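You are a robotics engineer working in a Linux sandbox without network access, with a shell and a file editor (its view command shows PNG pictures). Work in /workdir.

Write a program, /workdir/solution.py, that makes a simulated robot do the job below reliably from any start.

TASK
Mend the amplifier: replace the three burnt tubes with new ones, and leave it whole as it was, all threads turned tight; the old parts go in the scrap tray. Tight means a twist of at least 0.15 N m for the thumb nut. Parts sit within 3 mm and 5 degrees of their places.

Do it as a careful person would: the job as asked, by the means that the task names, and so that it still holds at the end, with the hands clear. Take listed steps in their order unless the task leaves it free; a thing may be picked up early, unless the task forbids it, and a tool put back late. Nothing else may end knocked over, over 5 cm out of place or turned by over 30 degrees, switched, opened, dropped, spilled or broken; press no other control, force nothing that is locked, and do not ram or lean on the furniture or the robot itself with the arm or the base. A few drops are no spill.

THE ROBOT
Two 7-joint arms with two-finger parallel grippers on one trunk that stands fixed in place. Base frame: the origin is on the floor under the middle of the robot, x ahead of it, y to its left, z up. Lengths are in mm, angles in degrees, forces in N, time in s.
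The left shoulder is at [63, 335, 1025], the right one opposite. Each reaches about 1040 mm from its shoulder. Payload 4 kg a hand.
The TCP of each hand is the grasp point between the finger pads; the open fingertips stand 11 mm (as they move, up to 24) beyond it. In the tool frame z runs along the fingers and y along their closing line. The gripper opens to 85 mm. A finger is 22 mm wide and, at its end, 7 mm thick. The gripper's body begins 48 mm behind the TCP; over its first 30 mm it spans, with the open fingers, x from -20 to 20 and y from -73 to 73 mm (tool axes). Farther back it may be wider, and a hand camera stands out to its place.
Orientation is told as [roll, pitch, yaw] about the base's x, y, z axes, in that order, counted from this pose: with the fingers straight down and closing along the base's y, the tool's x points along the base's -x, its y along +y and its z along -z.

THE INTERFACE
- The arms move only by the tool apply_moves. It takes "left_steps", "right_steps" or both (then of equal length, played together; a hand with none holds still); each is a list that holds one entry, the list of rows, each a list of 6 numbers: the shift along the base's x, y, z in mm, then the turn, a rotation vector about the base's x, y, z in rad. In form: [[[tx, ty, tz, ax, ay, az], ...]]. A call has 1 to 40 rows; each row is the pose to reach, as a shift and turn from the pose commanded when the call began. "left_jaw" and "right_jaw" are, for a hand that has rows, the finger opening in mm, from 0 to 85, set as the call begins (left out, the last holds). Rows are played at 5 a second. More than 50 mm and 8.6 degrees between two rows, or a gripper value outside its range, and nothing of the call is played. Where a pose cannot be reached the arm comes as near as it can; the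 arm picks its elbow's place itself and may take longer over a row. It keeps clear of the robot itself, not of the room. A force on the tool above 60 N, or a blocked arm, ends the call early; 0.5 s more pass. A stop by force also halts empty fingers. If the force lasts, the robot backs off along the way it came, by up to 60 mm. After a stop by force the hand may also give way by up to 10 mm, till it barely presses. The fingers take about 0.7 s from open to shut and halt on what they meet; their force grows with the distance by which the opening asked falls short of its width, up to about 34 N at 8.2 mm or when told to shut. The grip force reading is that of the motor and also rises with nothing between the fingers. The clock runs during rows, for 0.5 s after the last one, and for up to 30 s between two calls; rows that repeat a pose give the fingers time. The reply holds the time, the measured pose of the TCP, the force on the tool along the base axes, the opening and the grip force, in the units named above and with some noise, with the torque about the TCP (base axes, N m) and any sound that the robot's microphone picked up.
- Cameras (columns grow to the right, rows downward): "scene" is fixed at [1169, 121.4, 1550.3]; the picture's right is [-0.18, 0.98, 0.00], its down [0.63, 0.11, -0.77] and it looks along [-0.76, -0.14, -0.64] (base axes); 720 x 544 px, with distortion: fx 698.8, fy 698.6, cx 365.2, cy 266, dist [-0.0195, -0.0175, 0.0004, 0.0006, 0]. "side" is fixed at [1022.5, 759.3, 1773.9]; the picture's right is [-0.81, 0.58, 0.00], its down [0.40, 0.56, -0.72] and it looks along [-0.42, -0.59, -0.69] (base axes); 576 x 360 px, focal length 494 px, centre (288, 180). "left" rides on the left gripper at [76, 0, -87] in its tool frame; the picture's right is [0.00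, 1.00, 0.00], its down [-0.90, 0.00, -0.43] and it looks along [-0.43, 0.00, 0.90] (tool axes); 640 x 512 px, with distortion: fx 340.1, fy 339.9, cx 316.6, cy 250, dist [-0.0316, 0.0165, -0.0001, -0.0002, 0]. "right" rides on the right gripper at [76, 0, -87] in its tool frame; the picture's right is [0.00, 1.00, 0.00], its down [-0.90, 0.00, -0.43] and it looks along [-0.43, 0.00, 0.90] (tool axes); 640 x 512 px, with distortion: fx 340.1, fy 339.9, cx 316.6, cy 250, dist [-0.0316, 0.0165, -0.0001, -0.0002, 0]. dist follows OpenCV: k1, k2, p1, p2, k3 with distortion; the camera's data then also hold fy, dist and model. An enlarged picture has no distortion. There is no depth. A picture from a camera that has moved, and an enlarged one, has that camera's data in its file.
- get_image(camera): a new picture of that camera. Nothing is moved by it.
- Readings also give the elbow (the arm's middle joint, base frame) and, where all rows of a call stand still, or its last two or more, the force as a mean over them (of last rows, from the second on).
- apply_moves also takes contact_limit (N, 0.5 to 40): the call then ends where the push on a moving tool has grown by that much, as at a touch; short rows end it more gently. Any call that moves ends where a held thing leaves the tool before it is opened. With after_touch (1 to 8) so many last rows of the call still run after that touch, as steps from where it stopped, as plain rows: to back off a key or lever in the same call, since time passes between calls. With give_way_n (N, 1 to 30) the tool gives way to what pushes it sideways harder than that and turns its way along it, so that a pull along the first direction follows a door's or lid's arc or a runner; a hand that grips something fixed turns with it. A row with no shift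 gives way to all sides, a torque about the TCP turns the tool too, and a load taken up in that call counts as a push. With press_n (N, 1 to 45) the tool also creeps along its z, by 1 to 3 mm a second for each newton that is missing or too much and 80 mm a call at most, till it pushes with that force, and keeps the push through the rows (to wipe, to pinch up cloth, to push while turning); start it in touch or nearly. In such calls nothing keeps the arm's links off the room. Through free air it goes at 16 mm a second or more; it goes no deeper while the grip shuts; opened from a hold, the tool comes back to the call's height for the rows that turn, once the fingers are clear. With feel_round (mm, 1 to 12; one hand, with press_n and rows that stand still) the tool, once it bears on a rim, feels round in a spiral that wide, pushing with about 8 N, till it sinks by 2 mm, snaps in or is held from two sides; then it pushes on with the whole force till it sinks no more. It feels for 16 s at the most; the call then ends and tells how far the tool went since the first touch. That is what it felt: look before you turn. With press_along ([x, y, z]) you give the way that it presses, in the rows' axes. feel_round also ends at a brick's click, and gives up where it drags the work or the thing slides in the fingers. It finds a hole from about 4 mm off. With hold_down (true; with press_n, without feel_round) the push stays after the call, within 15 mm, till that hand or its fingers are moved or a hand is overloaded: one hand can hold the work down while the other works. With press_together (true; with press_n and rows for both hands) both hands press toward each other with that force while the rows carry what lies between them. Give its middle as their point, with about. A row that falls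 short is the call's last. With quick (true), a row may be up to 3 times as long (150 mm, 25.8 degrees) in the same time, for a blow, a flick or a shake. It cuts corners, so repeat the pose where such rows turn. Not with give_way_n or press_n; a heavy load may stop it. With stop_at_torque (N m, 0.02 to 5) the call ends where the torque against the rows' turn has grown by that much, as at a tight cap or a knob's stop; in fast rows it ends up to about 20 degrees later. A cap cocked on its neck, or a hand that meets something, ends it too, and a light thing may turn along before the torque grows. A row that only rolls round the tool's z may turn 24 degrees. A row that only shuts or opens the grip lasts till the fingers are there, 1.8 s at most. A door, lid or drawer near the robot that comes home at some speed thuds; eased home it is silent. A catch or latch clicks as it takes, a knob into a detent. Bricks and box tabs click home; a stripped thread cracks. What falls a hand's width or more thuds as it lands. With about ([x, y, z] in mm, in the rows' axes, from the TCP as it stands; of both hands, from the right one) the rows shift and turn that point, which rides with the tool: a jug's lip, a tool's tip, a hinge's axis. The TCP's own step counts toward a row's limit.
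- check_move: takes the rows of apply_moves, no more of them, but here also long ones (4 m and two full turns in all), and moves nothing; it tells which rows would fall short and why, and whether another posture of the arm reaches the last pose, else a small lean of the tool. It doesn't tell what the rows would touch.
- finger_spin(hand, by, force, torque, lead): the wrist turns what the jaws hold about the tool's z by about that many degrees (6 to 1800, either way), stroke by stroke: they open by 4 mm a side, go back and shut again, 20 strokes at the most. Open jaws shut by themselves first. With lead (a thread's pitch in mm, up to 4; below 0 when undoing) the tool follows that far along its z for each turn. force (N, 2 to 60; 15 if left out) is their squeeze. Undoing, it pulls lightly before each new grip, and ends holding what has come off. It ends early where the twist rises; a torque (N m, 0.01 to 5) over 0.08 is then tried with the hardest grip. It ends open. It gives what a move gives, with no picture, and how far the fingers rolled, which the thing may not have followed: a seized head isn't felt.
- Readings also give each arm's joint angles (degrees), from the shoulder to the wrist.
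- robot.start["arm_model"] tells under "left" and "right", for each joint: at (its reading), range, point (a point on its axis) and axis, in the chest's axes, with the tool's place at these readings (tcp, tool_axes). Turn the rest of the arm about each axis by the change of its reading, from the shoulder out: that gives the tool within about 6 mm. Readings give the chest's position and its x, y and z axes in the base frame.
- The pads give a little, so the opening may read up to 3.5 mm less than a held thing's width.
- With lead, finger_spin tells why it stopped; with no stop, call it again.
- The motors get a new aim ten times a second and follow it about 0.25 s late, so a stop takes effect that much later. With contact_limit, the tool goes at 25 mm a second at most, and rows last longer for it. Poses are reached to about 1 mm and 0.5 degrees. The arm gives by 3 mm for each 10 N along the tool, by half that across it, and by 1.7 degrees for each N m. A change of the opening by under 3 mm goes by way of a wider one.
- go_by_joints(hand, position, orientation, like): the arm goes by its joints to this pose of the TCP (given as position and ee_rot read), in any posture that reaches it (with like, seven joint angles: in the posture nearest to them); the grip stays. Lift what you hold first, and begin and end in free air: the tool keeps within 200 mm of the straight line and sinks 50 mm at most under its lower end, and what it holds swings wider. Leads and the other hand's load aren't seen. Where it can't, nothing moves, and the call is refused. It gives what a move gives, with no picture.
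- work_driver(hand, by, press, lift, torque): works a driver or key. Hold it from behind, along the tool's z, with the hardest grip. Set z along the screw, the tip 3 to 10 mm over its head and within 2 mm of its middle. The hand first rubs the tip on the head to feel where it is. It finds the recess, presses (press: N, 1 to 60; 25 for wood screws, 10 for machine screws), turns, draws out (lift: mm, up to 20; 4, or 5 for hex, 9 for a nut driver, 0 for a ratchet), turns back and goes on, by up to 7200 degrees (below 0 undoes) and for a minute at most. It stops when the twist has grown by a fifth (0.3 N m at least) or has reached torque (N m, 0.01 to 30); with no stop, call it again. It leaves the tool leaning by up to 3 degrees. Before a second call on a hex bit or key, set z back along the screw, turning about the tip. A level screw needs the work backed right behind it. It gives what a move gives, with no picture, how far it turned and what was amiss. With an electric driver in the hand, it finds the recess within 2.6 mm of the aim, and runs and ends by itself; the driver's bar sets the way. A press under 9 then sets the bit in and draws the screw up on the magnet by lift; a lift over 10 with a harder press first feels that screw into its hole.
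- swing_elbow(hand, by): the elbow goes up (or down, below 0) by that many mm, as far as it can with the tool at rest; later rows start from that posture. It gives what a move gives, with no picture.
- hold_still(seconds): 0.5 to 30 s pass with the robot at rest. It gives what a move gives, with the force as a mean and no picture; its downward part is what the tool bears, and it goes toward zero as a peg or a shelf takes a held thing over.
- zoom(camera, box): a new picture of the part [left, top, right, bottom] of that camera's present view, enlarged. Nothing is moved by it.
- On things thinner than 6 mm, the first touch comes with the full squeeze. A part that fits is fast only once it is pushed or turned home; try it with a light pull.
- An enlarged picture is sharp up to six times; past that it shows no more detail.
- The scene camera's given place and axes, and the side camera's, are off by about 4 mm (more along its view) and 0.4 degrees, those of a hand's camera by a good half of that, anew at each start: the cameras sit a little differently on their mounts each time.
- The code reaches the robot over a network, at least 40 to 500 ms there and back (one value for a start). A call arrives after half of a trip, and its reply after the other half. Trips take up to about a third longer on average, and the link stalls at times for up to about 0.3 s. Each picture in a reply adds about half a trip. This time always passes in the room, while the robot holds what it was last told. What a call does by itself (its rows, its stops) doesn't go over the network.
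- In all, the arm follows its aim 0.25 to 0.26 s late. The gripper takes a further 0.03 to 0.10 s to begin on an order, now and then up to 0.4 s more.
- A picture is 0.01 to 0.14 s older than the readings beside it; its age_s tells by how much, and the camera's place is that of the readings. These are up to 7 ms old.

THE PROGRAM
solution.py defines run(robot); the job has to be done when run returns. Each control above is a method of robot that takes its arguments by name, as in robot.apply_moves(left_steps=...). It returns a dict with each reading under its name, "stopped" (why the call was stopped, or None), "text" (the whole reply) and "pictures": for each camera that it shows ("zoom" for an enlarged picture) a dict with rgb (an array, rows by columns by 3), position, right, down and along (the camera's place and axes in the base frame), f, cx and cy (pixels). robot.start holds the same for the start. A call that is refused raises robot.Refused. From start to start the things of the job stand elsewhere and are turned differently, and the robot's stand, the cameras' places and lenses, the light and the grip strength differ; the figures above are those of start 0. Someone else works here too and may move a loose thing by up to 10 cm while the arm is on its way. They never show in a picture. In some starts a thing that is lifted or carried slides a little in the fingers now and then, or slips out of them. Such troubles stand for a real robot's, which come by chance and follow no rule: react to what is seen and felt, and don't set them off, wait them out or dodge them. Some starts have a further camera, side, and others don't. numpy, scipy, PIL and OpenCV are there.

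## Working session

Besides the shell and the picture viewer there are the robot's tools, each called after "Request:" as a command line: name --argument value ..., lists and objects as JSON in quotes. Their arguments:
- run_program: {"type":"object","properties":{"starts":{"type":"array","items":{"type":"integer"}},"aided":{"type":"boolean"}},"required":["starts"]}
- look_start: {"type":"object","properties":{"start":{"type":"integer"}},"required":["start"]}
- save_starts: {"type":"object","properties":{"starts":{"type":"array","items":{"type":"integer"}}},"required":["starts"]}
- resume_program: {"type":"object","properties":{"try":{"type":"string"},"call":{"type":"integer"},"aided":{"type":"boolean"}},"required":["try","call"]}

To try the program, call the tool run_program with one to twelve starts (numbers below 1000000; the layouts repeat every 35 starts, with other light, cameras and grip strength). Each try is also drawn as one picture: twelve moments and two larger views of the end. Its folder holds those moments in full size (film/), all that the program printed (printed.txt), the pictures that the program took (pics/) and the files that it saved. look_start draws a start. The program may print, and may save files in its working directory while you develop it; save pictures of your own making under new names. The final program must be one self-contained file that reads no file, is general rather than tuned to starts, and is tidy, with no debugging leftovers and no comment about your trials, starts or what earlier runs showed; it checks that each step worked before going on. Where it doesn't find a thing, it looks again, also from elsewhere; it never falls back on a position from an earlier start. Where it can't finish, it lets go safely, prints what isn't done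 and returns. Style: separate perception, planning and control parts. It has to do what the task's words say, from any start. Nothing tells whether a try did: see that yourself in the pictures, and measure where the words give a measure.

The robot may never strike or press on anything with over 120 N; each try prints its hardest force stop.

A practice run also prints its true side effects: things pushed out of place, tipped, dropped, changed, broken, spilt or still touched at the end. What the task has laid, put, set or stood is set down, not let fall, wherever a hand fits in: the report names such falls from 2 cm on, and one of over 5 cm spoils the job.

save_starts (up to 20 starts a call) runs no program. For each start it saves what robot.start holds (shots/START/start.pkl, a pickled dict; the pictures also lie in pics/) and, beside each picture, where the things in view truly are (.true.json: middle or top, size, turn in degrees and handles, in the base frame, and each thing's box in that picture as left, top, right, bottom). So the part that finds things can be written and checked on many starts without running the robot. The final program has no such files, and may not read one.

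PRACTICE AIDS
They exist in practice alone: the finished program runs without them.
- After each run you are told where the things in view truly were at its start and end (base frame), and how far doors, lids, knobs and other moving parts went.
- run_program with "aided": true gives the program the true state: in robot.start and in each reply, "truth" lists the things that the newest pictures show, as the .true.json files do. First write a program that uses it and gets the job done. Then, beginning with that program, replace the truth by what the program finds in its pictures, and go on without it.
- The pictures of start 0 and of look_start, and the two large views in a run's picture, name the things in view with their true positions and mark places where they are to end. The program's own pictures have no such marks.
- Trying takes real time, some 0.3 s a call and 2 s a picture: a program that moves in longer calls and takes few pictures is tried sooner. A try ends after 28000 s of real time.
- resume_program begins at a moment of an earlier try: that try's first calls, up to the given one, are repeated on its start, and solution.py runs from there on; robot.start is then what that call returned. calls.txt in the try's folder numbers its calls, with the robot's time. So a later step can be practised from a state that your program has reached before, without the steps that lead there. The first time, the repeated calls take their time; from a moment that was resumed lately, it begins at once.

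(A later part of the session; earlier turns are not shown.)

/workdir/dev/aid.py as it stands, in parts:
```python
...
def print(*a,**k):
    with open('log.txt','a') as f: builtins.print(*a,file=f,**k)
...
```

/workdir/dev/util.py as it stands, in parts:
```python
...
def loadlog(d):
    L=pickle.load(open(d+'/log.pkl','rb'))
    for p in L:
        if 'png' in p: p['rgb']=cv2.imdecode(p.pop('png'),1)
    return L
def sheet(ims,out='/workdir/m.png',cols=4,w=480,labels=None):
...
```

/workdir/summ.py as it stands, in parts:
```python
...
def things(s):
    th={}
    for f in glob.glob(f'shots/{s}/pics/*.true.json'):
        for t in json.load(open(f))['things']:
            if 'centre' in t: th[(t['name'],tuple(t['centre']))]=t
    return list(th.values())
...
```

```bash
cd /workdir && cat dev/aid.py dev/c5.py dev/util.py summ.py
```

```text
import pickle,time
np.set_printoptions(precision=1,suppress=True)
LOG=[]
def snap(H,tag,box=None):
    r=H.call('get_image',camera=H.name) if box is None else H.call('zoom',camera=H.name,box=[float(b) for b in box])
    pic=dict(list(r['pictures'].values())[0]); 
    pic.update(tag=tag,hand=H.name,tcp=H.pose.p,R=H.pose.R,opening=H.opening,truth=r.get('truth'),joints=H.reading('joint angles'))
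    LOG.append(pic); return pic
def dump():
    for p in LOG:
        if 'rgb' in p: p['png']=cv2.imencode('.png',p.pop('rgb'))[1]
    pickle.dump(LOG,open('log.pkl','wb'))
def show(H,tag=''):
    print(tag,H.name,H.reading('position'),H.reading('ee_rot'),'F',H.reading('ft_force'),'T',list(H.readings[H.name+'_ft_torque']),'op',H.opening,'q',H.reading('joint angles').round())
def cam_pose(cam,yaw,lean):
    R=tool_axes(yaw,lean); return Pose(np.array(cam,float)-R@[76,0,-87],R)
def pix(H,P):
    l=H.pose.local(P)-[76,0,-87]; z=l@[-0.431,0,0.9024]
    return np.array([316.6+340*l[1]/z,250+340*(l@[-0.9024,0,-0.431])/z]),z
def box_at(H,P,size):
    c,z=pix(H,P); h=max(43,340*size/z/2); w=h*1.25
    c=np.clip(c,[w,h],[640-w,512-h])
    return [c[0]-w,c[1]-h,c[0]+w,c[1]+h]
def look_pose(target,dist,yaw,elev):
    R=tool_axes(yaw,64.5-elev-8); d=yawed(yaw)@[np.cos(np.radians(elev)),0,-np.sin(np.radians(elev))]
    return Pose(np.array(target)-d*dist-R@[76,0,-87],R)
def go(H,P,**k):
    return H.glide(*H.winding(H.pose,P),**k)
def known(name):
    out={}
    for p in LOG:
        for t in p['truth'] or []:
            if t['name']==name: out[t['size'][0],t['centre'][2]>870]=t
    return out
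def txt(r): return [l for l in r['text'].split('\n') if not l.startswith(('left','right','chest','time_s'))]
def tru(pic,*names):
    return [(t['name'],t['centre'],t['yaw'],t['tilt']) for t in pic['truth'] if t['name'] in names]
def grasp_at(point,R,depth):
    return Pose(np.array(point)-R[:,2]*depth,R)
def move(H,P,z=1010):
    a=H.pose; a=a.at_height(max(z,a.p[2])); b=P.at_height(max(z,P.p[2]))
    return H.glide(a,*H.winding(a,b),P)
def goto(H,P):
    way=H.winding(H.pose,P); poses=H.sample(way,200,40)
    ok=len(poses)<=40 and abs(H.arm.posture([P])[1][6]-H.reading('joint angles')[6])<160
    if ok:
        r=H.call('check_move',**{H.name+'_steps':[[[float(v) for v in row] for row in H.rows_to(H.pose,poses)]]})
        ok='every row is in reach' in r['text']
    if ok: H.glide(*way,speed=200,turn_speed=40)
    if not ok or H.pose.gap(P)[0]>8 or H.pose.gap(P)[1]>4:
        try: H.jump(P)
        except Exception as e: print('refused',H.name,P.p,str(e)[:200])
    return ok
import builtins
def print(*a,**k):
    with open('log.txt','a') as f: builtins.print(*a,file=f,**k)
def survey(robot,L,R):
    L.glide(L.pose.at_height(1170)); goto(L,Pose([350,450,1150],tool_axes(40)))
    R.glide(R.pose.at_height(1170))
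    for c,y,l in [([420,-300,1230],-10,10),([400,-60,1230],20,10)]:
        goto(R,cam_pose(c,y,l)); snap(R,'over')
    N=np.array(list(known('tube guard').values())[0]['centre'])+[0,0,6]; ay=list(known('tube guard').values())[0]['yaw']+90
    def calib(H):
        for y,es in [(0,[60,50,40]),(90,[70,60,50,90,100,110,120]),(180,[95,105,115,125]),(270,[70,60,50,90,100,110,120])][::1 if H is L else -1]:
            for e in es:
                P=look_pose(N,200,ay+y,e)
                if H.arm.comfort([P])>3 and P.p[2]>1010: break
            else: continue
            goto(H,P);H.call('hold_still',seconds=0.5); snap(H,'guard')
    calib(R)
    def scan(H,c,y,l):
        P=cam_pose(c,y,l)
        for k in range(12):
            if H.arm.comfort([P])>3: break
            P=P.shifted(unit((H.arm.shoulder-P.p)*[1,1,0])*15)
        goto(H,P)
        snap(H,'scan');snap(H,'scanz',[0,20,330,284]);snap(H,'scanz',[310,20,640,284])
    ys=N[1]
    scan(R,[650,ys-200,1130],75,20)
    goto(R,Pose([380,-420,1130],tool_axes(-50)))
    scan(L,[420,ys+430,1110],15,18);scan(L,[420,ys+230,1110],5,18)
    calib(L)
    scan(L,[660,ys+330,1120],-80,10);scan(L,[620,ys+540,1110],-90,10);scan(L,[620,ys+170,1130],90,10)
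    for t in [t for k,t in known('tube').items() if not k[1]]:
        c=np.array(t['centre']); b=bearing(c-L.arm.shoulder); n=0
        for y,e in [(b+50,62),(b+110,62),(b+180,112),(b+180,122),(b+30,50),(b+180,132)]:
            P=look_pose(c,300,y,e)
            if L.arm.comfort([P])<3 or P.p[2]<(1000 if np.hypot(*(P.p-N)[:2])<260 else 940): continue
            a=L.pose
            L.glide(a.at_height(max(a.p[2],1050)));goto(L,P.at_height(max(P.p[2],1050)));L.glide(P)
            snap(L,'tube',box_at(L,c,130)); n+=1
            if n==2: break
    L.glide(L.pose.at_height(1100))
    return N,ay
def travel(H,P,z):
    a=H.pose; H.glide(a.at_height(max(z,a.p[2]))); goto(H,P.at_height(max(z,P.p[2])))
    s=H.glide(P,contact_limit=None) if 0 else H.glide(P)
    if s: print('TRAVEL STOP',s)
def latest(name,size=None,near=None):
    for p in LOG[::-1]:
        ts=[t for t in p['truth'] or [] if t['name']==name and (size is None or t['size'][0]==size) and (near is None or near(t))]
        if ts: return ts[0]
def run(robot):
    rd=dict(robot.start); L=Hand(robot,'left',rd); R=Hand(robot,'right',rd)
    PL,PR=Pose([350,450,1150],tool_axes(50)),Pose([380,-420,1130],tool_axes(-50))
    try:
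        N,ay=survey(robot,L,R); goto(L,PL)
        a,b=np.array(latest('burnt tube',32)['centre']),np.array(latest('tube',21,lambda t:t['centre'][2]>870)['centre'])
        ay=(ay+bearing(a-b)-90)/2; A=Pose([N[0],N[1],800],yawed(ay))
        t=latest('scrap tray'); ty=t['yaw']+90;T=Pose(np.r_[t['centre'][:2],804],yawed(ty))
        P=Pose(A.point([0,0,170]),tool_axes(ay-150))
        R.set_jaw(45);travel(R,P.raised(40),1050);snap(R,'nut',box_at(R,A.point([0,0,150]),70));R.glide(P,contact_limit=6);R.settle(P);show(R)
        for i in range(4):
            r=R.call('finger_spin',hand='right',by=-1800,force=20,lead=-1.0);print(txt(r),r['time_s']);show(R)
            if r['stopped']: break
        R.glide(R.pose.raised(22),speed=40);snap(R,'nutheld',[250,270,390,382])
        P=Pose(T.point([0,52,26]),tool_axes(ty-180))
        travel(R,P.raised(12),1010);snap(R,'nutheld',[250,270,390,382]);print(R.glide(P.raised(-5),contact_limit=3));show(R,'nut down')
        R.set_jaw(40);R.glide(R.pose.raised(60));print(tru(snap(R,'nutdown'),'thumb nut'))
        G=grasp_at(A.point([0,0,138]),tool_axes(ay-90,-15),10)
        R.set_jaw(70);travel(R,G.raised(50),1010);snap(R,'guard1');R.glide(G,contact_limit=6);R.settle(G);R.set_jaw(0);show(R,'guard');snap(R,'guardheld')
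        R.glide(G.raised(52),speed=40);G2=G.shifted(A.R@[71.5,0,0])
        R.glide(G2.raised(52),speed=80);R.glide(G2.raised(-20),speed=80);R.settle(G2.raised(-20));print(tru(snap(R,'guardheld'),'tube guard'))
        print(R.glide(G2.raised(-60),contact_limit=3));show(R,'guard down');R.set_jaw(70);R.glide(R.pose.raised(110));print(tru(snap(R,'guarddown'),'tube guard'))
        assert latest('tube guard')['centre'][2]<905
        for u,top,lane,tilt in [(82,131,40,55),(36,127,-40,55),(-40,105,0,50)]:
            G=grasp_at(A.point([0,u,top-16]),tool_axes(ay+90,12),11)
            R.set_jaw(44);travel(R,G.raised(50),1010);snap(R,'burnt');print(R.glide(G,contact_limit=6));R.settle(G);R.set_jaw(0);show(R,'tube');snap(R,'burntheld',[226,205,406,349])
            held=G.inverse()@Pose(A.point([0,u,52.5]))
            R.glide(G.raised(20),speed=20);show(R,'pulled')
            D=Pose(T.point([lane,10,9]),yawed(ty-90)@spin([0,1,0],tilt)@yawed(-(ay+90)))@held.inverse()
            print('comfort',R.arm.comfort([D]))
            travel(R,D.raised(30),1045);print(tru(snap(R,'burntheld',[226,205,406,349]),'burnt tube'));print(R.glide(D.raised(-8),contact_limit=3));show(R,'laid');print(R.pose.p-D.p)
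            R.set_jaw(40);R.glide(R.pose.raised(80));print(tru(snap(R,'tray'),'burnt tube','thumb nut'))
        R.glide(R.pose.at_height(1050));goto(R,PR)
        L.set_jaw(85);travel(L,look_pose(A.point([0,20,60]),260,ay-90,65),1050);snap(L,'sockets')
        for size,u,h,offs in [(30,36,74.5,[(0,3),(0,2),(2,0),(0,-2),(-2,0),(0,1),(0,0)]),(32,82,78.5,[(0,3.5)]),(21,-40,53,[(0,3),(0,2),(2,0),(0,-2),(-2,0),(0,1),(0,0)])]:
            t=latest('tube',size,lambda t:t['centre'][2]<870);c=np.array(t['centre']);z0=800 if c[2]-h/2<807 else 814
            ys=[y for y in (-90,-60,-120,-30,0,-150) if L.arm.comfort([grasp_at([c[0],c[1],z0+h-14],tool_axes(ay+y,12),11).raised(k) for k in(0,80)])>0]
            if t['tilt']>5 or not ys: print('skip',size);continue
            G=grasp_at([c[0],c[1],z0+h-14],tool_axes(ay+ys[0],12),11)
            L.set_jaw(55);travel(L,G.raised(70),1020)
            snap(L,'pre',box_at(L,c,110));c2=np.array(latest('tube',size,lambda t:t['centre'][2]<870)['centre'])
            if np.linalg.norm(c2-c)>2: print('MOVED',c,c2);G=G.shifted(c2-c);c=c2;L.glide(G.raised(70))
            L.glide(G,contact_limit=5);L.settle(G);L.set_jaw(0);show(L,'grasp');snap(L,'held0',[226,205,406,349])
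            held=L.pose.inverse()@Pose([c[0],c[1],z0],yawed(ys[0]+90))
            S=Pose(A.point([0,u,52.5]))@held.inverse()
            L.glide(G.raised(20),speed=40)
            travel(L,S.raised(25),1045);L.settle(S.raised(25));snap(L,'held1',[226,205,406,349]);snap(L,'hover')
            t=latest('tube',size,lambda t:np.linalg.norm(t['centre']-L.pose.p)<70);print('in hand',size,t and (A.local(t['centre'])-[0,u,52.5+25+h/2],t['tilt']))
            if t is None: print('LOST',tru(LOG[-1],'tube'));continue
            for dv,du in offs:
                Q=S.shifted(A.R@[dv,du,0]);L.glide(Q.raised(13),speed=40);L.settle(Q.raised(13))
                st=L.glide(Q.raised(-2),speed=8,contact_limit=4); f=L.force()
                print('off',dv,du,'stop' if st else 'free',A.R.T@(L.pose.p-S.p),f)
                if u==82 or L.pose.p[2]-S.p[2]<5: break
                L.glide(L.pose.raised(6),speed=40)
            if L.pose.p[2]-S.p[2]>=5:
                r=L.play([np.zeros(6)]*2,press_n=12,feel_round=5,press_along=[0,0,-1]);print(txt(r),r['time_s'],A.R.T@(L.pose.p-S.p),L.force())
            for lim in (4,8,12):
                if L.force()[2]>10: break
                r=L.play([[0,0,-k,0,0,0] for k in (1.5,3,4.5,6,7.5,9)],contact_limit=lim);print('push',lim,bool(r['stopped']),[x for x in txt(r) if not x.startswith('stop')],A.R.T@(L.pose.p-S.p),L.force())
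            snap(L,'in',[226,205,406,349]);t=latest('tube',size,lambda t:np.linalg.norm(t['centre']-L.pose.p)<70);print('in',t and (A.local(t['centre'])-[0,u,52.5+h/2],t['tilt']))
            for k in range(7):
                L.play([[0,0,1.0,0,0,0]]*2); f=L.force(); print(' pull',round(L.pose.p[2]-S.p[2],1),f)
                if f[2]<-1.5: break
            L.play([[0,0,-k,0,0,0] for k in (1.5,3,4.5,6,7.5,9)],contact_limit=8)
            L.set_jaw(44);L.glide(L.pose.raised(70));snap(L,'done');t=latest('tube',size,lambda t:np.linalg.norm(t['centre']-A.point([0,u,90]))<35);print('done',t and (A.local(t['centre'])-[0,u,52.5+h/2],t['tilt']))
        L.glide(L.pose.at_height(1050));goto(L,PL)
        R.set_jaw(72);G0=grasp_at(A.point([0,0,138]),tool_axes(ay-90,-15),10)
        travel(R,G0.shifted(A.R@[71.5,0,0]).raised(45),1030);snap(R,'guard2');t=latest('tube guard');print(t)
        dy=t['yaw']+90-ay; G=grasp_at(t['centre'],tool_axes(ay+dy-90,-15),10)
        print(R.glide(G,contact_limit=6));R.settle(G);R.set_jaw(0);show(R,'guard');snap(R,'guardheld')
        R.glide(G.raised(20),speed=40);R.glide(G.at_height(G0.p[2]+52));R.glide(G0.raised(52),speed=80);R.glide(G0.raised(27),speed=60);R.settle(G0.raised(27));snap(R,'guardover')
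        t=latest('tube guard');print('over',A.local(t['centre']),t['yaw']+90-ay,t['tilt'])
        print(R.glide(G0.raised(-4),speed=15,contact_limit=4),A.R.T@(R.pose.p-G0.p),R.force())
        if R.pose.p[2]-G0.p[2]>3:
            r=R.play([np.zeros(6)]*2,press_n=8,feel_round=4,press_along=[0,0,-1]);print(txt(r),A.R.T@(R.pose.p-G0.p),R.force())
        R.set_jaw(70);R.glide(R.pose.raised(70));snap(R,'guardback');t=latest('tube guard');print('back',A.local(t['centre']),t['yaw']+90-ay,t['tilt'])
        assert t['centre'][2]<940
        P=Pose(T.point([0,52,26]),tool_axes(ty-180));R.set_jaw(40);travel(R,P.raised(70),1010);snap(R,'nut2',box_at(R,T.point([0,52,10]),70))
        c=np.array(latest('thumb nut')['centre']);P=Pose(c+[0,0,19],tool_axes(ty-180));R.glide(P.raised(20));print(R.glide(P,contact_limit=5));R.settle(P);R.set_jaw(0);show(R,'nut');snap(R,'nutheld',[250,270,390,382])
        P=Pose(A.point([0,0,170]),tool_axes(ay-150));R.glide(R.pose.raised(20),speed=40);travel(R,P.raised(24),1010);R.settle(P.raised(24));snap(R,'nutover',[250,250,390,362])
        t=latest('thumb nut');print('over',A.local(t['centre']),t['tilt'])
        print(R.glide(P,speed=10,contact_limit=3),A.R.T@(R.pose.p-P.p),R.force());snap(R,'nuton',[250,250,390,362])
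        for i in range(5):
            r=R.call('finger_spin',hand='right',by=1800,force=20,lead=1.0,torque=0.25);print(txt(r),r['time_s']);show(R);snap(R,'nutspin',[250,250,390,362]);t=latest('thumb nut');print(A.local(t['centre']),t['yaw'],t['tilt'])
            if r['stopped']: break
        R.set_jaw(45);R.glide(R.pose.raised(80));snap(R,'end')
    except Exception as e:
        import traceback;print(traceback.format_exc())
    finally: dump()
import numpy as np, cv2, json, glob
def load(f):
    f=f.replace('.png','').replace('.json','')
    c=json.load(open(f+'.json')); c={k:(np.array(v) if isinstance(v,list) else v) for k,v in c.items()}
    c['rgb']=cv2.imread(f+'.png')[:,:,::-1].copy(); return c
def proj(c,P):
    P=np.asarray(P,float)-c['position']; z=P@c['along']; x=P@c['right']/z; y=P@c['down']/z
    if 'dist' in c:
        k1,k2,p1,p2,k3=c['dist']; r=x*x+y*y; g=1+k1*r+k2*r*r
        x,y=x*g+2*p1*x*y+p2*(r+2*x*x),y*g+p1*(r+2*y*y)+2*p2*x*y
    return np.stack([c['cx']+c['f']*x,c['cy']+c.get('fy',c['f'])*y],-1)
def ortho(c,o,ex,ey,xr,yr,res):
    X,Y=np.meshgrid(np.arange(*xr,res),np.arange(*yr,res))
    uv=proj(c,np.array(o)+X[...,None]*np.array(ex)+Y[...,None]*np.array(ey)).astype(np.float32)
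    return cv2.remap(c['rgb'],uv[...,0],uv[...,1],cv2.INTER_LINEAR)
def grid(im,xr,yr,res,step=20):
    im=im.copy()
    for x in range(int(np.ceil(xr[0]/step))*step,xr[1],step):
        u=int((x-xr[0])/res); cv2.line(im,(u,0),(u,8),(0,255,0)); cv2.putText(im,str(x),(u-8,20),0,0.35,(0,255,0))
        for y in range(int(np.ceil(yr[0]/step))*step,yr[1],step): cv2.circle(im,(u,int((y-yr[0])/res)),1,(0,255,0),-1)
    for y in range(int(np.ceil(yr[0]/step))*step,yr[1],step):
        v=int((y-yr[0])/res); cv2.putText(im,str(y),(2,v+3),0,0.35,(0,255,0))
    return im
def save(f,im): cv2.imwrite(f,im[:,:,::-1] if im.ndim==3 else im)
import pickle
def loadlog(d):
    L=pickle.load(open(d+'/log.pkl','rb'))
    for p in L:
        if 'png' in p: p['rgb']=cv2.imdecode(p.pop('png'),1)
    return L
def sheet(ims,out='/workdir/m.png',cols=4,w=480,labels=None):
    o=[]
    for i,im in enumerate(ims):
        h=int(round(im.shape[0]*w/im.shape[1])); im=cv2.resize(np.ascontiguousarray(im),(w,h),interpolation=cv2.INTER_AREA if w<im.shape[1] else cv2.INTER_CUBIC)
        if im.ndim==2: im=np.dstack([im]*3)
        cv2.putText(im,str(labels[i] if labels else i),(2,12),0,0.45,(0,255,0),1); o.append(im)
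    H=max(i.shape[0] for i in o); o=[np.pad(i,((0,H-i.shape[0]),(0,0),(0,0))) for i in o]
    while len(o)%cols: o.append(np.zeros_like(o[0]))
    save(out,np.vstack([np.hstack(o[i:i+cols]) for i in range(0,len(o),cols)]))
import json,glob,pickle,sys
def things(s):
    th={}
    for f in glob.glob(f'shots/{s}/pics/*.true.json'):
        for t in json.load(open(f))['things']:
            if 'centre' in t: th[(t['name'],tuple(t['centre']))]=t
    return list(th.values())
if __name__=='__main__':
  for s in range(40):
    th=things(s)
    o=f'{s}: '
    for t in sorted(th,key=lambda t:(t['name'],t['size'][0])):
        c=[int(v) for v in t['centre']]
        if t['name']=='headphone amplifier': o+=f"A({c[0]},{c[1]},{t['yaw']:.0f}) "
        if t['name']=='scrap tray': o+=f"S({c[0]},{c[1]}) "
        if t['name']=='tube holder': o+=f"H({c[0]},{c[1]},{t['yaw']:.0f}) "
        if t['name']=='tube' and c[2]<870: o+=f"t{t['size'][0]:.0f}({c[0]},{c[1]},{c[2]}{' L'+str(t['tilt']) if t['tilt'] else ''}) "
    print(o)
```

```bash
cd /workdir && python summ.py && ls dev runs | head -120
```

```text
0: A(625,-8,-85) S(625,-281) t21(614,301,811 L90) t30(565,304,837) t32(604,236,839) 
1: A(588,-15,-90) S(581,-261) t21(509,277,826) t30(634,171,851) t32(681,365,839) H(592,241,-83) 
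2: A(654,-25,-96) t21(627,199,826) t30(792,302,837) t32(643,326,839) 
3: A(580,-150,-91) t21(563,248,826) t30(681,248,837) t32(512,139,839) 
4: A(588,-86,-85) S(568,-362) t21(741,108,826) t30(511,177,837) t32(578,308,839) H(615,183,-91) 
5: A(643,-88,-85) t21(784,-72,826) t30(714,297,837) t32(623,123,853) H(634,162,-78) 
6: A(574,-107,-78) S(589,-365) t21(524,167,810 L90) t30(676,238,837) t32(536,139,839) H(605,165,-90) 
7: A(620,-103,-83) t21(589,67,826) t30(747,38,837) t32(701,288,839) H(657,157,-90) 
8: A(627,-141,-87) S(660,-392) t21(737,228,826) t30(575,52,837) t32(748,-32,839) 
9: A(648,-86,-95) S(614,-354) t21(587,113,811 L90) t30(686,126,851) t32(552,116,839) H(649,162,-76) 
10: A(684,-111,-79) t21(708,110,826) t30(589,78,837) t32(653,281,839) 
11: A(634,-30,-89) S(654,-321) t21(722,240,826) t30(592,207,837) t32(594,168,822 L106) 
12: A(646,-27,-83) t21(610,162,826) t30(769,20,837) t32(783,227,839) 
13: A(618,-51,-86) S(656,-319) t21(672,345,810 L90) t30(759,80,837) t32(733,183,839) H(613,238,-120) 
14: A(634,-113,-89) S(627,-370) t21(758,119,826) t30(783,19,837) t32(722,304,839) 
15: A(623,-131,-87) t21(630,225,826) t30(698,254,837) t32(560,144,815 L92) H(662,109,-93) 
16: A(630,-145,-72) S(620,-430) t21(586,34,826) t30(742,184,837) t32(573,124,839) 
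17: A(568,-147,-93) t21(508,83,826) t30(628,46,851) t32(715,120,839) H(616,122,-76) 
18: A(632,-97,-79) S(591,-385) t21(726,112,826) t30(648,314,837) t32(583,159,839) H(655,165,-90) 
19: A(675,-55,-97) t21(794,206,826) t30(659,153,851) t32(648,346,839) 
20: A(604,-157,-87) t21(546,31,826) t30(536,252,837) t32(683,37,839) H(570,146,-93) 
21: A(557,-51,-88) t21(528,183,840) t30(690,321,837) t32(636,334,839) H(534,248,-80) 
22: A(552,-13,-83) S(586,-260) t21(528,283,826) t30(684,117,837) t32(614,414,839) 
23: A(624,11,-103) t21(557,205,826) t30(747,208,837) t32(588,383,839) 
24: A(630,-153,-97) S(625,-441) t21(756,92,826) t30(734,236,837) t32(764,142,839) H(594,144,-116) 
25: A(558,-17,-87) S(558,-291) t21(694,291,826) t30(580,155,837) t32(523,282,839) H(641,296,-75) 
26: A(628,-40,-78) t21(623,355,826) t30(725,193,837) t32(570,193,839) H(630,211,-85) 
27: A(576,-96,-100) S(551,-358) t21(674,292,826) t30(706,140,837) t32(757,67,839) 
28: A(568,-111,-98) t21(715,178,826) t30(455,87,814 L96) t32(740,-77,839) H(548,167,-62) 
29: A(565,-1,-94) t21(544,172,826) t30(699,17,837) t32(678,188,839) 
30: A(576,-89,-100) S(571,-387) t21(563,68,810 L90) t30(534,277,837) t32(752,111,839) 
31: A(581,64,-102) S(608,-193) t21(531,307,826) t30(609,435,837) t32(702,324,816 L92) H(605,315,-90) 
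32: A(569,1,-80) S(545,-259) t21(623,377,826) t30(715,248,837) t32(668,206,839) H(549,296,-95) 
33: A(676,-48,-69) S(671,-335) t21(630,236,826) t30(799,195,837) t32(686,282,853) 
34: A(644,-10,-99) S(614,-272) t21(679,392,826) t30(730,268,814 L93) t32(698,197,816 L92) H(628,267,-107) 
35: A(625,-8,-85) S(625,-281) t21(614,301,811 L90) t30(566,303,837) t32(604,236,839) 
36: A(588,-15,-90) t21(509,277,826) t30(634,171,851) t32(681,365,839) 
37: A(654,-26,-96) t21(627,199,826) t30(792,302,837) t32(643,326,839) H(698,236,-92) 
38: A(580,-150,-91) t21(563,248,826) t30(681,248,837) t32(512,139,839) H(609,104,-88) 
39: A(587,-86,-85) S(568,-362) t21(741,107,826) t30(511,177,837) t32(578,308,839) 
dev:
aid.py
base.py
c1.py
c2.py
c3.py
c4.py
c5.py
c6.py
e1.py
e2.py
e3.py
e4.py
e5.py
k1.py
m1.py
m2.py
m3.py
s1.py
util.py

runs:
003_start0
004_start0
005_start0
006_start0
007_start0
008_start0
009_start1
009_start5
010_start1
010_start4
010_start9
011_start4
012_start0
012_start11
012_start13
012_start2
012_start21
012_start28
012_start31
012_start33
012_start34
012_start5
012_start6
012_start8
013_start1
013_start17
013_start22
013_start25
013_start26
013_start29
013_start4
013_start7
014_start17
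014_start22
014_start25
014_start26
014_start29
014_start4
```

View /workdir/start0/pics/000_scene.png

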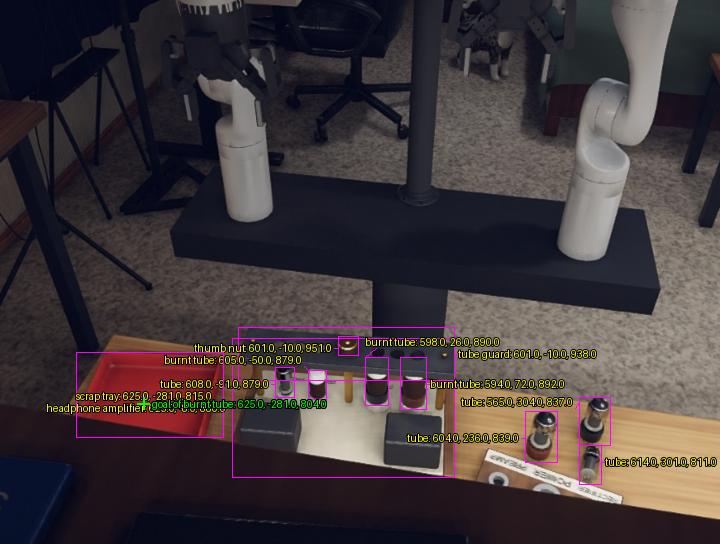

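```bash
cd /workdir && cat > /tmp/a.py <<'E'
import sys; sys.path.insert(0,'dev')
from util import *
L=loadlog('runs/012_start6')
print([(i,p['tag'],p['hand']) for i,p in enumerate(L)])
print({k:v for k,v in L[0].items() if k not in('rgb',)})
S=[p for p in L if p['tag'] in('over','guard','scan')]
sheet([p['rgb'] for p in S],cols=4,w=480,labels=[p['tag']+' '+p['hand'] for p in S])
E
python /tmp/a.py
```

```text
[(0, 'over', 'right'), (1, 'over', 'right'), (2, 'guard', 'right'), (3, 'guard', 'right'), (4, 'guard', 'right'), (5, 'guard', 'right'), (6, 'scan', 'right'), (7, 'scanz', 'right'), (8, 'scanz', 'right'), (9, 'scan', 'left'), (10, 'scanz', 'left'), (11, 'scanz', 'left'), (12, 'scan', 'left'), (13, 'scanz', 'left'), (14, 'scanz', 'left'), (15, 'guard', 'left'), (16, 'guard', 'left'), (17, 'guard', 'left'), (18, 'guard', 'left'), (19, 'scan', 'left'), (20, 'scanz', 'left'), (21, 'scanz', 'left'), (22, 'scan', 'left'), (23, 'scanz', 'left'), (24, 'scanz', 'left'), (25, 'scan', 'left'), (26, 'scanz', 'left'), (27, 'scanz', 'left'), (28, 'tube', 'left'), (29, 'tube', 'left')]
{'position': array([ 420.9, -301.8, 1229.6]), 'right': array([0.1722, 0.9851, 0.0034]), 'down': array([ 0.8035, -0.1424,  0.578 ]), 'along': array([ 0.5699, -0.0968, -0.8161]), 'f': 340.1, 'cx': 316.6, 'cy': 250.0, 'fy': 339.9, 'dist': array([-0.0316,  0.0165, -0.0001, -0.0002,  0.    ]), 'model': 'radial', 'age_s': 0.036, 'tag': 'over', 'hand': 'right', 'tcp': array([ 508.8, -317.1, 1156.3]), 'R': array([[-0.97043734,  0.17335535,  0.16792645],
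       [ 0.17111429,  0.98485784, -0.02783771],
       [-0.1702095 ,  0.00171986, -0.9854064 ]]), 'opening': 85.1, 'truth': [{'name': 'headphone amplifier', 'centre': [574.0, -107.0, 880.0], 'size': [270.0, 154.0, 160.0], 'yaw': -78.0, 'tilt': 0, 'foot_top_z': [800.0, 960.0]}, {'name': 'tube guard', 'centre': [550.0, -112.0, 938.0], 'size': [256.0, 52.0, 11.0], 'yaw': -78.0, 'tilt': 0, 'foot_top_z': [933.0, 944.0]}, {'name': 'tube', 'centre': [536.0, 139.0, 839.0], 'size': [32.0, 32.0, 78.0], 'yaw': -117.0, 'tilt': 0, 'foot_top_z': [800.0, 879.0]}, {'name': 'tube', 'centre': [676.0, 238.0, 837.0], 'size': [30.0, 30.0, 74.0], 'yaw': 62.0, 'tilt': 0, 'foot_top_z': [800.0, 875.0]}, {'name': 'tube', 'centre': [524.0, 167.0, 810.0], 'size': [21.0, 21.0, 53.0], 'yaw': -94.0, 'tilt': 90, 'foot_top_z': [797.0, 823.0]}, {'name': 'tube', 'centre': [567.0, -192.0, 879.0], 'size': [21.0, 21.0, 53.0], 'yaw': -78.0, 'tilt': 0, 'foot_top_z': [852.0, 905.0]}, {'name': 'thumb nut', 'centre': [550.0, -112.0, 951.0], 'size': [24.0, 23.0, 14.0], 'yaw': -78.0, 'tilt': 0, 'foot_top_z': [944.0, 958.0]}, {'name': 'burnt tube', 'centre': [534.0, -32.0, 892.0], 'size': [32.0, 32.0, 78.0], 'yaw': -78.0, 'tilt': 0, 'foot_top_z': [853.0, 931.0]}, {'name': 'burnt tube', 'centre': [543.0, -77.0, 890.0], 'size': [30.0, 30.0, 74.0], 'yaw': -78.0, 'tilt': 0, 'foot_top_z': [853.0, 927.0]}, {'name': 'burnt tube', 'centre': [559.0, -151.0, 879.0], 'size': [21.0, 21.0, 53.0], 'yaw': -78.0, 'tilt': 0, 'foot_top_z': [852.0, 905.0]}, {'name': 'tamp scrap', 'top': [589.0, -365.0, 804.0], 'size': [164.0, 144.0], 'yaw': -97.0}, {'name': 'scrap tray', 'centre': [589.0, -365.0, 815.0], 'size': [170.0, 150.0, 30.0], 'yaw': -97.0, 'tilt': 0, 'foot_top_z': [800.0, 830.0]}, {'name': 'memory stick', 'centre': [742.0, -345.0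, 807.0], 'size': [133.0, 32.0, 7.0], 'yaw': -88.0, 'tilt': 0, 'foot_top_z': [804.0, 811.0]}, {'name': 'memory stick', 'centre': [741.0, -196.0, 807.0], 'size': [133.0, 32.0, 7.0], 'yaw': -90.0, 'tilt': 0, 'foot_top_z': [804.0, 811.0]}, {'name': 'memory tray', 'centre': [770.0, -280.0, 806.0], 'size': [330.0, 120.0, 12.0], 'yaw': -90.0, 'tilt': 0, 'foot_top_z': [800.0, 812.0]}], 'joints': array([-38.3,  21.1, -63.6,  72.6,  23.9,  88.9, 149. ])}
```

View /workdir/m.png

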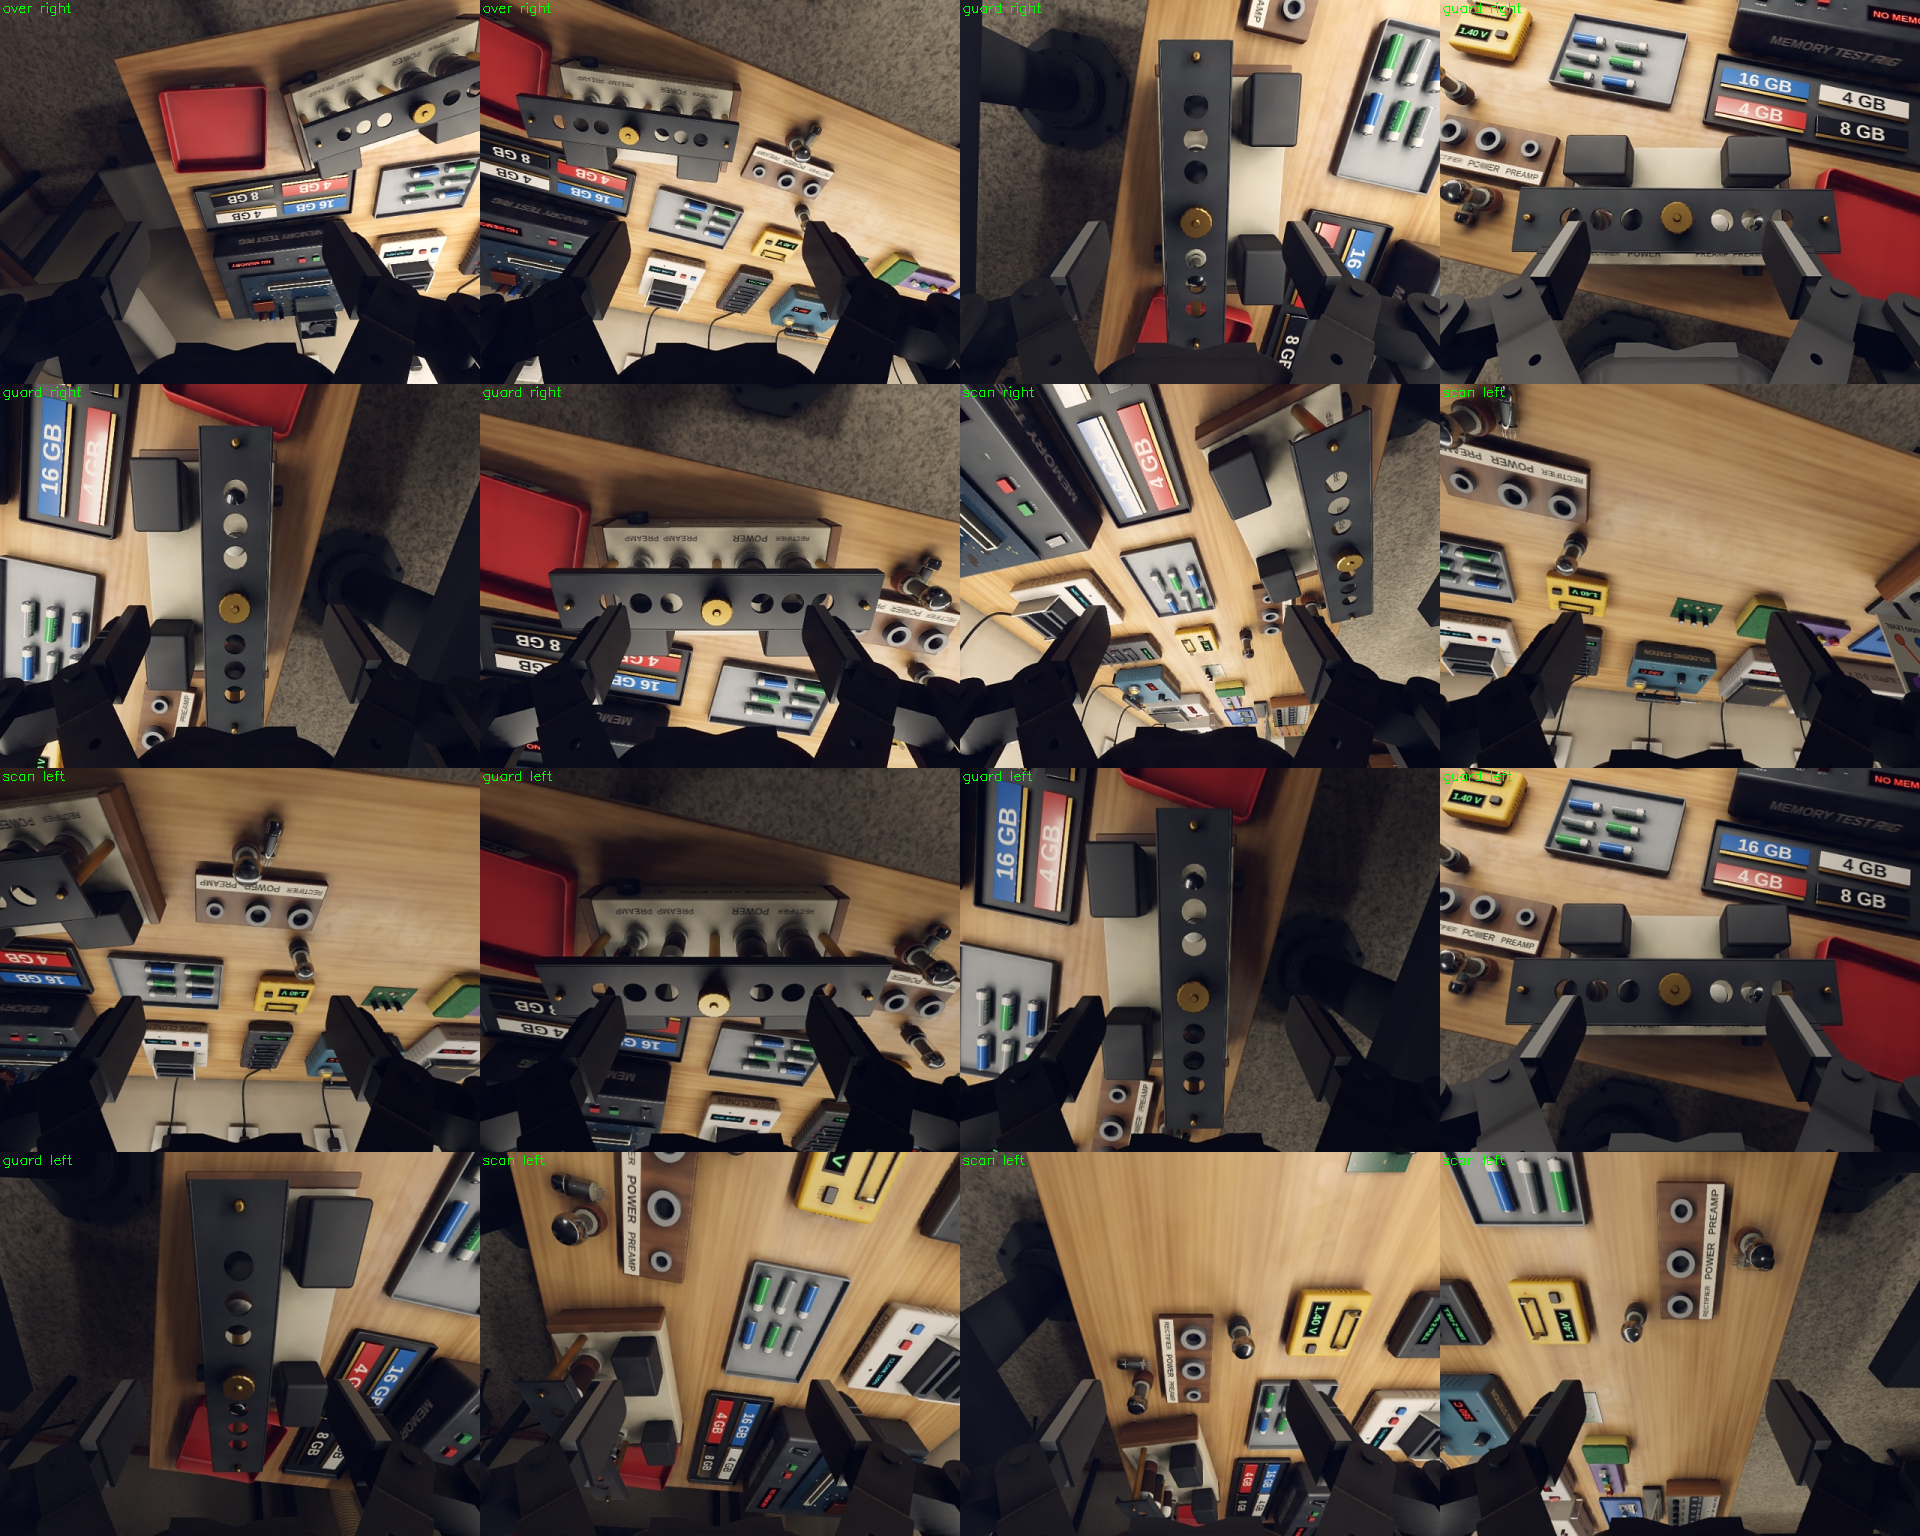

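```bash
cd /workdir && cat > /tmp/a.py <<'E'
import sys; sys.path.insert(0,'dev'); sys.path.insert(0,'.')
from util import *
from summ import things
for s in range(40):
    th=things(s)
    g=[t for t in th if t['name']=='tube guard']
    if not g: print(s,'no guard'); continue
    g=g[0]; a=np.radians(g['yaw']+180); u=np.array([np.cos(a),np.sin(a)])
    print(s,g['centre'][2],[(t['name'][0],t['size'][0],round(float((np.array(t['centre'])-g['centre'])[:2]@u))) for t in th if 'tube' == t['name'][-4:] and t['centre'][2]>870])
L=loadlog('runs/013_start4')
print([(i,p['tag']) for i,p in enumerate(L)])
S=[p for p in L if p['tag'] in('nut','guard1','sockets','guarddown','hover','held1','pre','guardover','nutover','tray')]
S=[S[i] for i in (0,1,2,5,6,7,8,9,-2,-1)]+[p for p in L if p['tag']=='tube'][:2]
sheet([p['rgb'] for p in S],cols=3,w=640,labels=[p['tag']+' '+p['hand'] for p in S])
E
python /tmp/a.py
```

```text
0 938.0 [('t', 21.0, -81), ('b', 32.0, 82), ('b', 30.0, 36), ('b', 21.0, -40)]
1 938.0 [('t', 21.0, -82), ('b', 32.0, 82), ('b', 30.0, 36), ('b', 21.0, -40)]
2 938.0 [('t', 21.0, -81), ('b', 32.0, 82), ('b', 30.0, 36), ('b', 21.0, -39)]
3 938.0 [('t', 21.0, -82), ('b', 32.0, 82), ('b', 30.0, 36), ('b', 21.0, -40)]
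4 938.0 [('t', 21.0, -82), ('b', 32.0, 81), ('b', 30.0, 35), ('b', 21.0, -40)]
5 938.0 [('t', 21.0, -82), ('b', 32.0, 81), ('b', 30.0, 35), ('b', 21.0, -40)]
6 938.0 [('t', 21.0, -82), ('b', 32.0, 82), ('b', 30.0, 36), ('b', 21.0, -40)]
7 938.0 [('t', 21.0, -82), ('b', 32.0, 83), ('b', 30.0, 36), ('b', 21.0, -39)]
8 938.0 [('t', 21.0, -82), ('b', 32.0, 81), ('b', 30.0, 35), ('b', 21.0, -40)]
9 938.0 [('t', 21.0, -82), ('b', 32.0, 81), ('b', 30.0, 35), ('b', 21.0, -40)]
10 938.0 [('t', 21.0, -83), ('b', 32.0, 81), ('b', 30.0, 36), ('b', 21.0, -41)]
11 938.0 [('t', 21.0, -82), ('b', 32.0, 82), ('b', 30.0, 36), ('b', 21.0, -40)]
12 938.0 [('t', 21.0, -83), ('b', 32.0, 82), ('b', 30.0, 35), ('b', 21.0, -40)]
13 938.0 [('t', 21.0, -82), ('b', 32.0, 82), ('b', 30.0, 36), ('b', 21.0, -40)]
14 938.0 [('t', 21.0, -82), ('b', 32.0, 82), ('b', 30.0, 36), ('b', 21.0, -40)]
15 938.0 [('t', 21.0, -82), ('b', 32.0, 82), ('b', 30.0, 36), ('b', 21.0, -40)]
16 938.0 [('t', 21.0, -82), ('b', 32.0, 82), ('b', 30.0, 36), ('b', 21.0, -40)]
17 938.0 [('t', 21.0, -82), ('b', 32.0, 82), ('b', 30.0, 36), ('b', 21.0, -40)]
18 938.0 [('t', 21.0, -81), ('b', 32.0, 83), ('b', 30.0, 36), ('b', 21.0, -40)]
19 938.0 [('t', 21.0, -83), ('b', 32.0, 81), ('b', 30.0, 35), ('b', 21.0, -40)]
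20 938.0 [('t', 21.0, -82), ('b', 32.0, 82), ('b', 30.0, 36), ('b', 21.0, -40)]
21 938.0 [('t', 21.0, -82), ('b', 32.0, 82), ('b', 30.0, 36), ('b', 21.0, -40)]
22 938.0 [('t', 21.0, -83), ('b', 32.0, 82), ('b', 30.0, 35), ('b', 21.0, -40)]
23 938.0 [('t', 21.0, -82), ('b', 32.0, 82), ('b', 30.0, 36), ('b', 21.0, -40)]
24 938.0 [('t', 21.0, -81), ('b', 32.0, 83), ('b', 30.0, 36), ('b', 21.0, -39)]
25 938.0 [('t', 21.0, -82), ('b', 32.0, 81), ('b', 30.0, 35), ('b', 21.0, -40)]
26 938.0 [('t', 21.0, -82), ('b', 32.0, 82), ('b', 30.0, 36), ('b', 21.0, -40)]
27 938.0 [('t', 21.0, -82), ('b', 32.0, 82), ('b', 30.0, 36), ('b', 21.0, -40)]
28 938.0 [('t', 21.0, -82), ('b', 32.0, 82), ('b', 30.0, 36), ('b', 21.0, -40)]
29 938.0 [('t', 21.0, -82), ('b', 32.0, 82), ('b', 30.0, 36), ('b', 21.0, -40)]
30 938.0 [('t', 21.0, -82), ('b', 32.0, 81), ('b', 30.0, 36), ('b', 21.0, -41)]
31 938.0 [('t', 21.0, -82), ('b', 32.0, 82), ('b', 30.0, 36), ('b', 21.0, -40)]
32 938.0 [('t', 21.0, -81), ('b', 32.0, 82), ('b', 30.0, 36), ('b', 21.0, -40)]
33 938.0 [('t', 21.0, -82), ('b', 32.0, 83), ('b', 30.0, 36), ('b', 21.0, -40)]
34 938.0 [('t', 21.0, -82), ('b', 32.0, 82), ('b', 30.0, 36), ('b', 21.0, -40)]
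35 938.0 [('t', 21.0, -82), ('b', 32.0, 82), ('b', 30.0, 36), ('b', 21.0, -40)]
36 938.0 [('t', 21.0, -82), ('b', 32.0, 82), ('b', 30.0, 36), ('b', 21.0, -40)]
37 938.0 [('t', 21.0, -81), ('b', 32.0, 82), ('b', 30.0, 36), ('b', 21.0, -40)]
38 938.0 [('t', 21.0, -82), ('b', 32.0, 82), ('b', 30.0, 36), ('b', 21.0, -40)]
39 938.0 [('t', 21.0, -81), ('b', 32.0, 82), ('b', 30.0, 36), ('b', 21.0, -39)]
[(0, 'over'), (1, 'over'), (2, 'guard'), (3, 'guard'), (4, 'guard'), (5, 'guard'), (6, 'scan'), (7, 'scanz'), (8, 'scanz'), (9, 'scan'), (10, 'scanz'), (11, 'scanz'), (12, 'scan'), (13, 'scanz'), (14, 'scanz'), (15, 'guard'), (16, 'guard'), (17, 'guard'), (18, 'guard'), (19, 'scan'), (20, 'scanz'), (21, 'scanz'), (22, 'scan'), (23, 'scanz'), (24, 'scanz'), (25, 'scan'), (26, 'scanz'), (27, 'scanz'), (28, 'tube'), (29, 'tube'), (30, 'tube'), (31, 'tube'), (32, 'nut'), (33, 'nutheld'), (34, 'nutheld'), (35, 'nutdown'), (36, 'guard1'), (37, 'guardheld'), (38, 'guardheld'), (39, 'guarddown'), (40, 'burnt'), (41, 'burntheld'), (42, 'burntheld'), (43, 'tray'), (44, 'burnt'), (45, 'burntheld'), (46, 'burntheld'), (47, 'tray'), (48, 'burnt'), (49, 'burntheld'), (50, 'burntheld'), (51, 'tray'), (52, 'sockets'), (53, 'pre'), (54, 'held0'), (55, 'held1'), (56, 'hover'), (57, 'in'), (58, 'done'), (59, 'pre'), (60, 'held0'), (61, 'held1'), (62, 'hover'), (63, 'in'), (64, 'done'), (65, 'pre'), (66, 'held0'), (67, 'held1'), (68, 'hover'), (69, 'in'), (70, 'done'), (71, 'guard2'), (72, 'guardheld'), (73, 'guardover'), (74, 'guardback'), (75, 'nut2'), (76, 'nutheld'), (77, 'nutover'), (78, 'nuton'), (79, 'nutspin'), (80, 'end')]
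```

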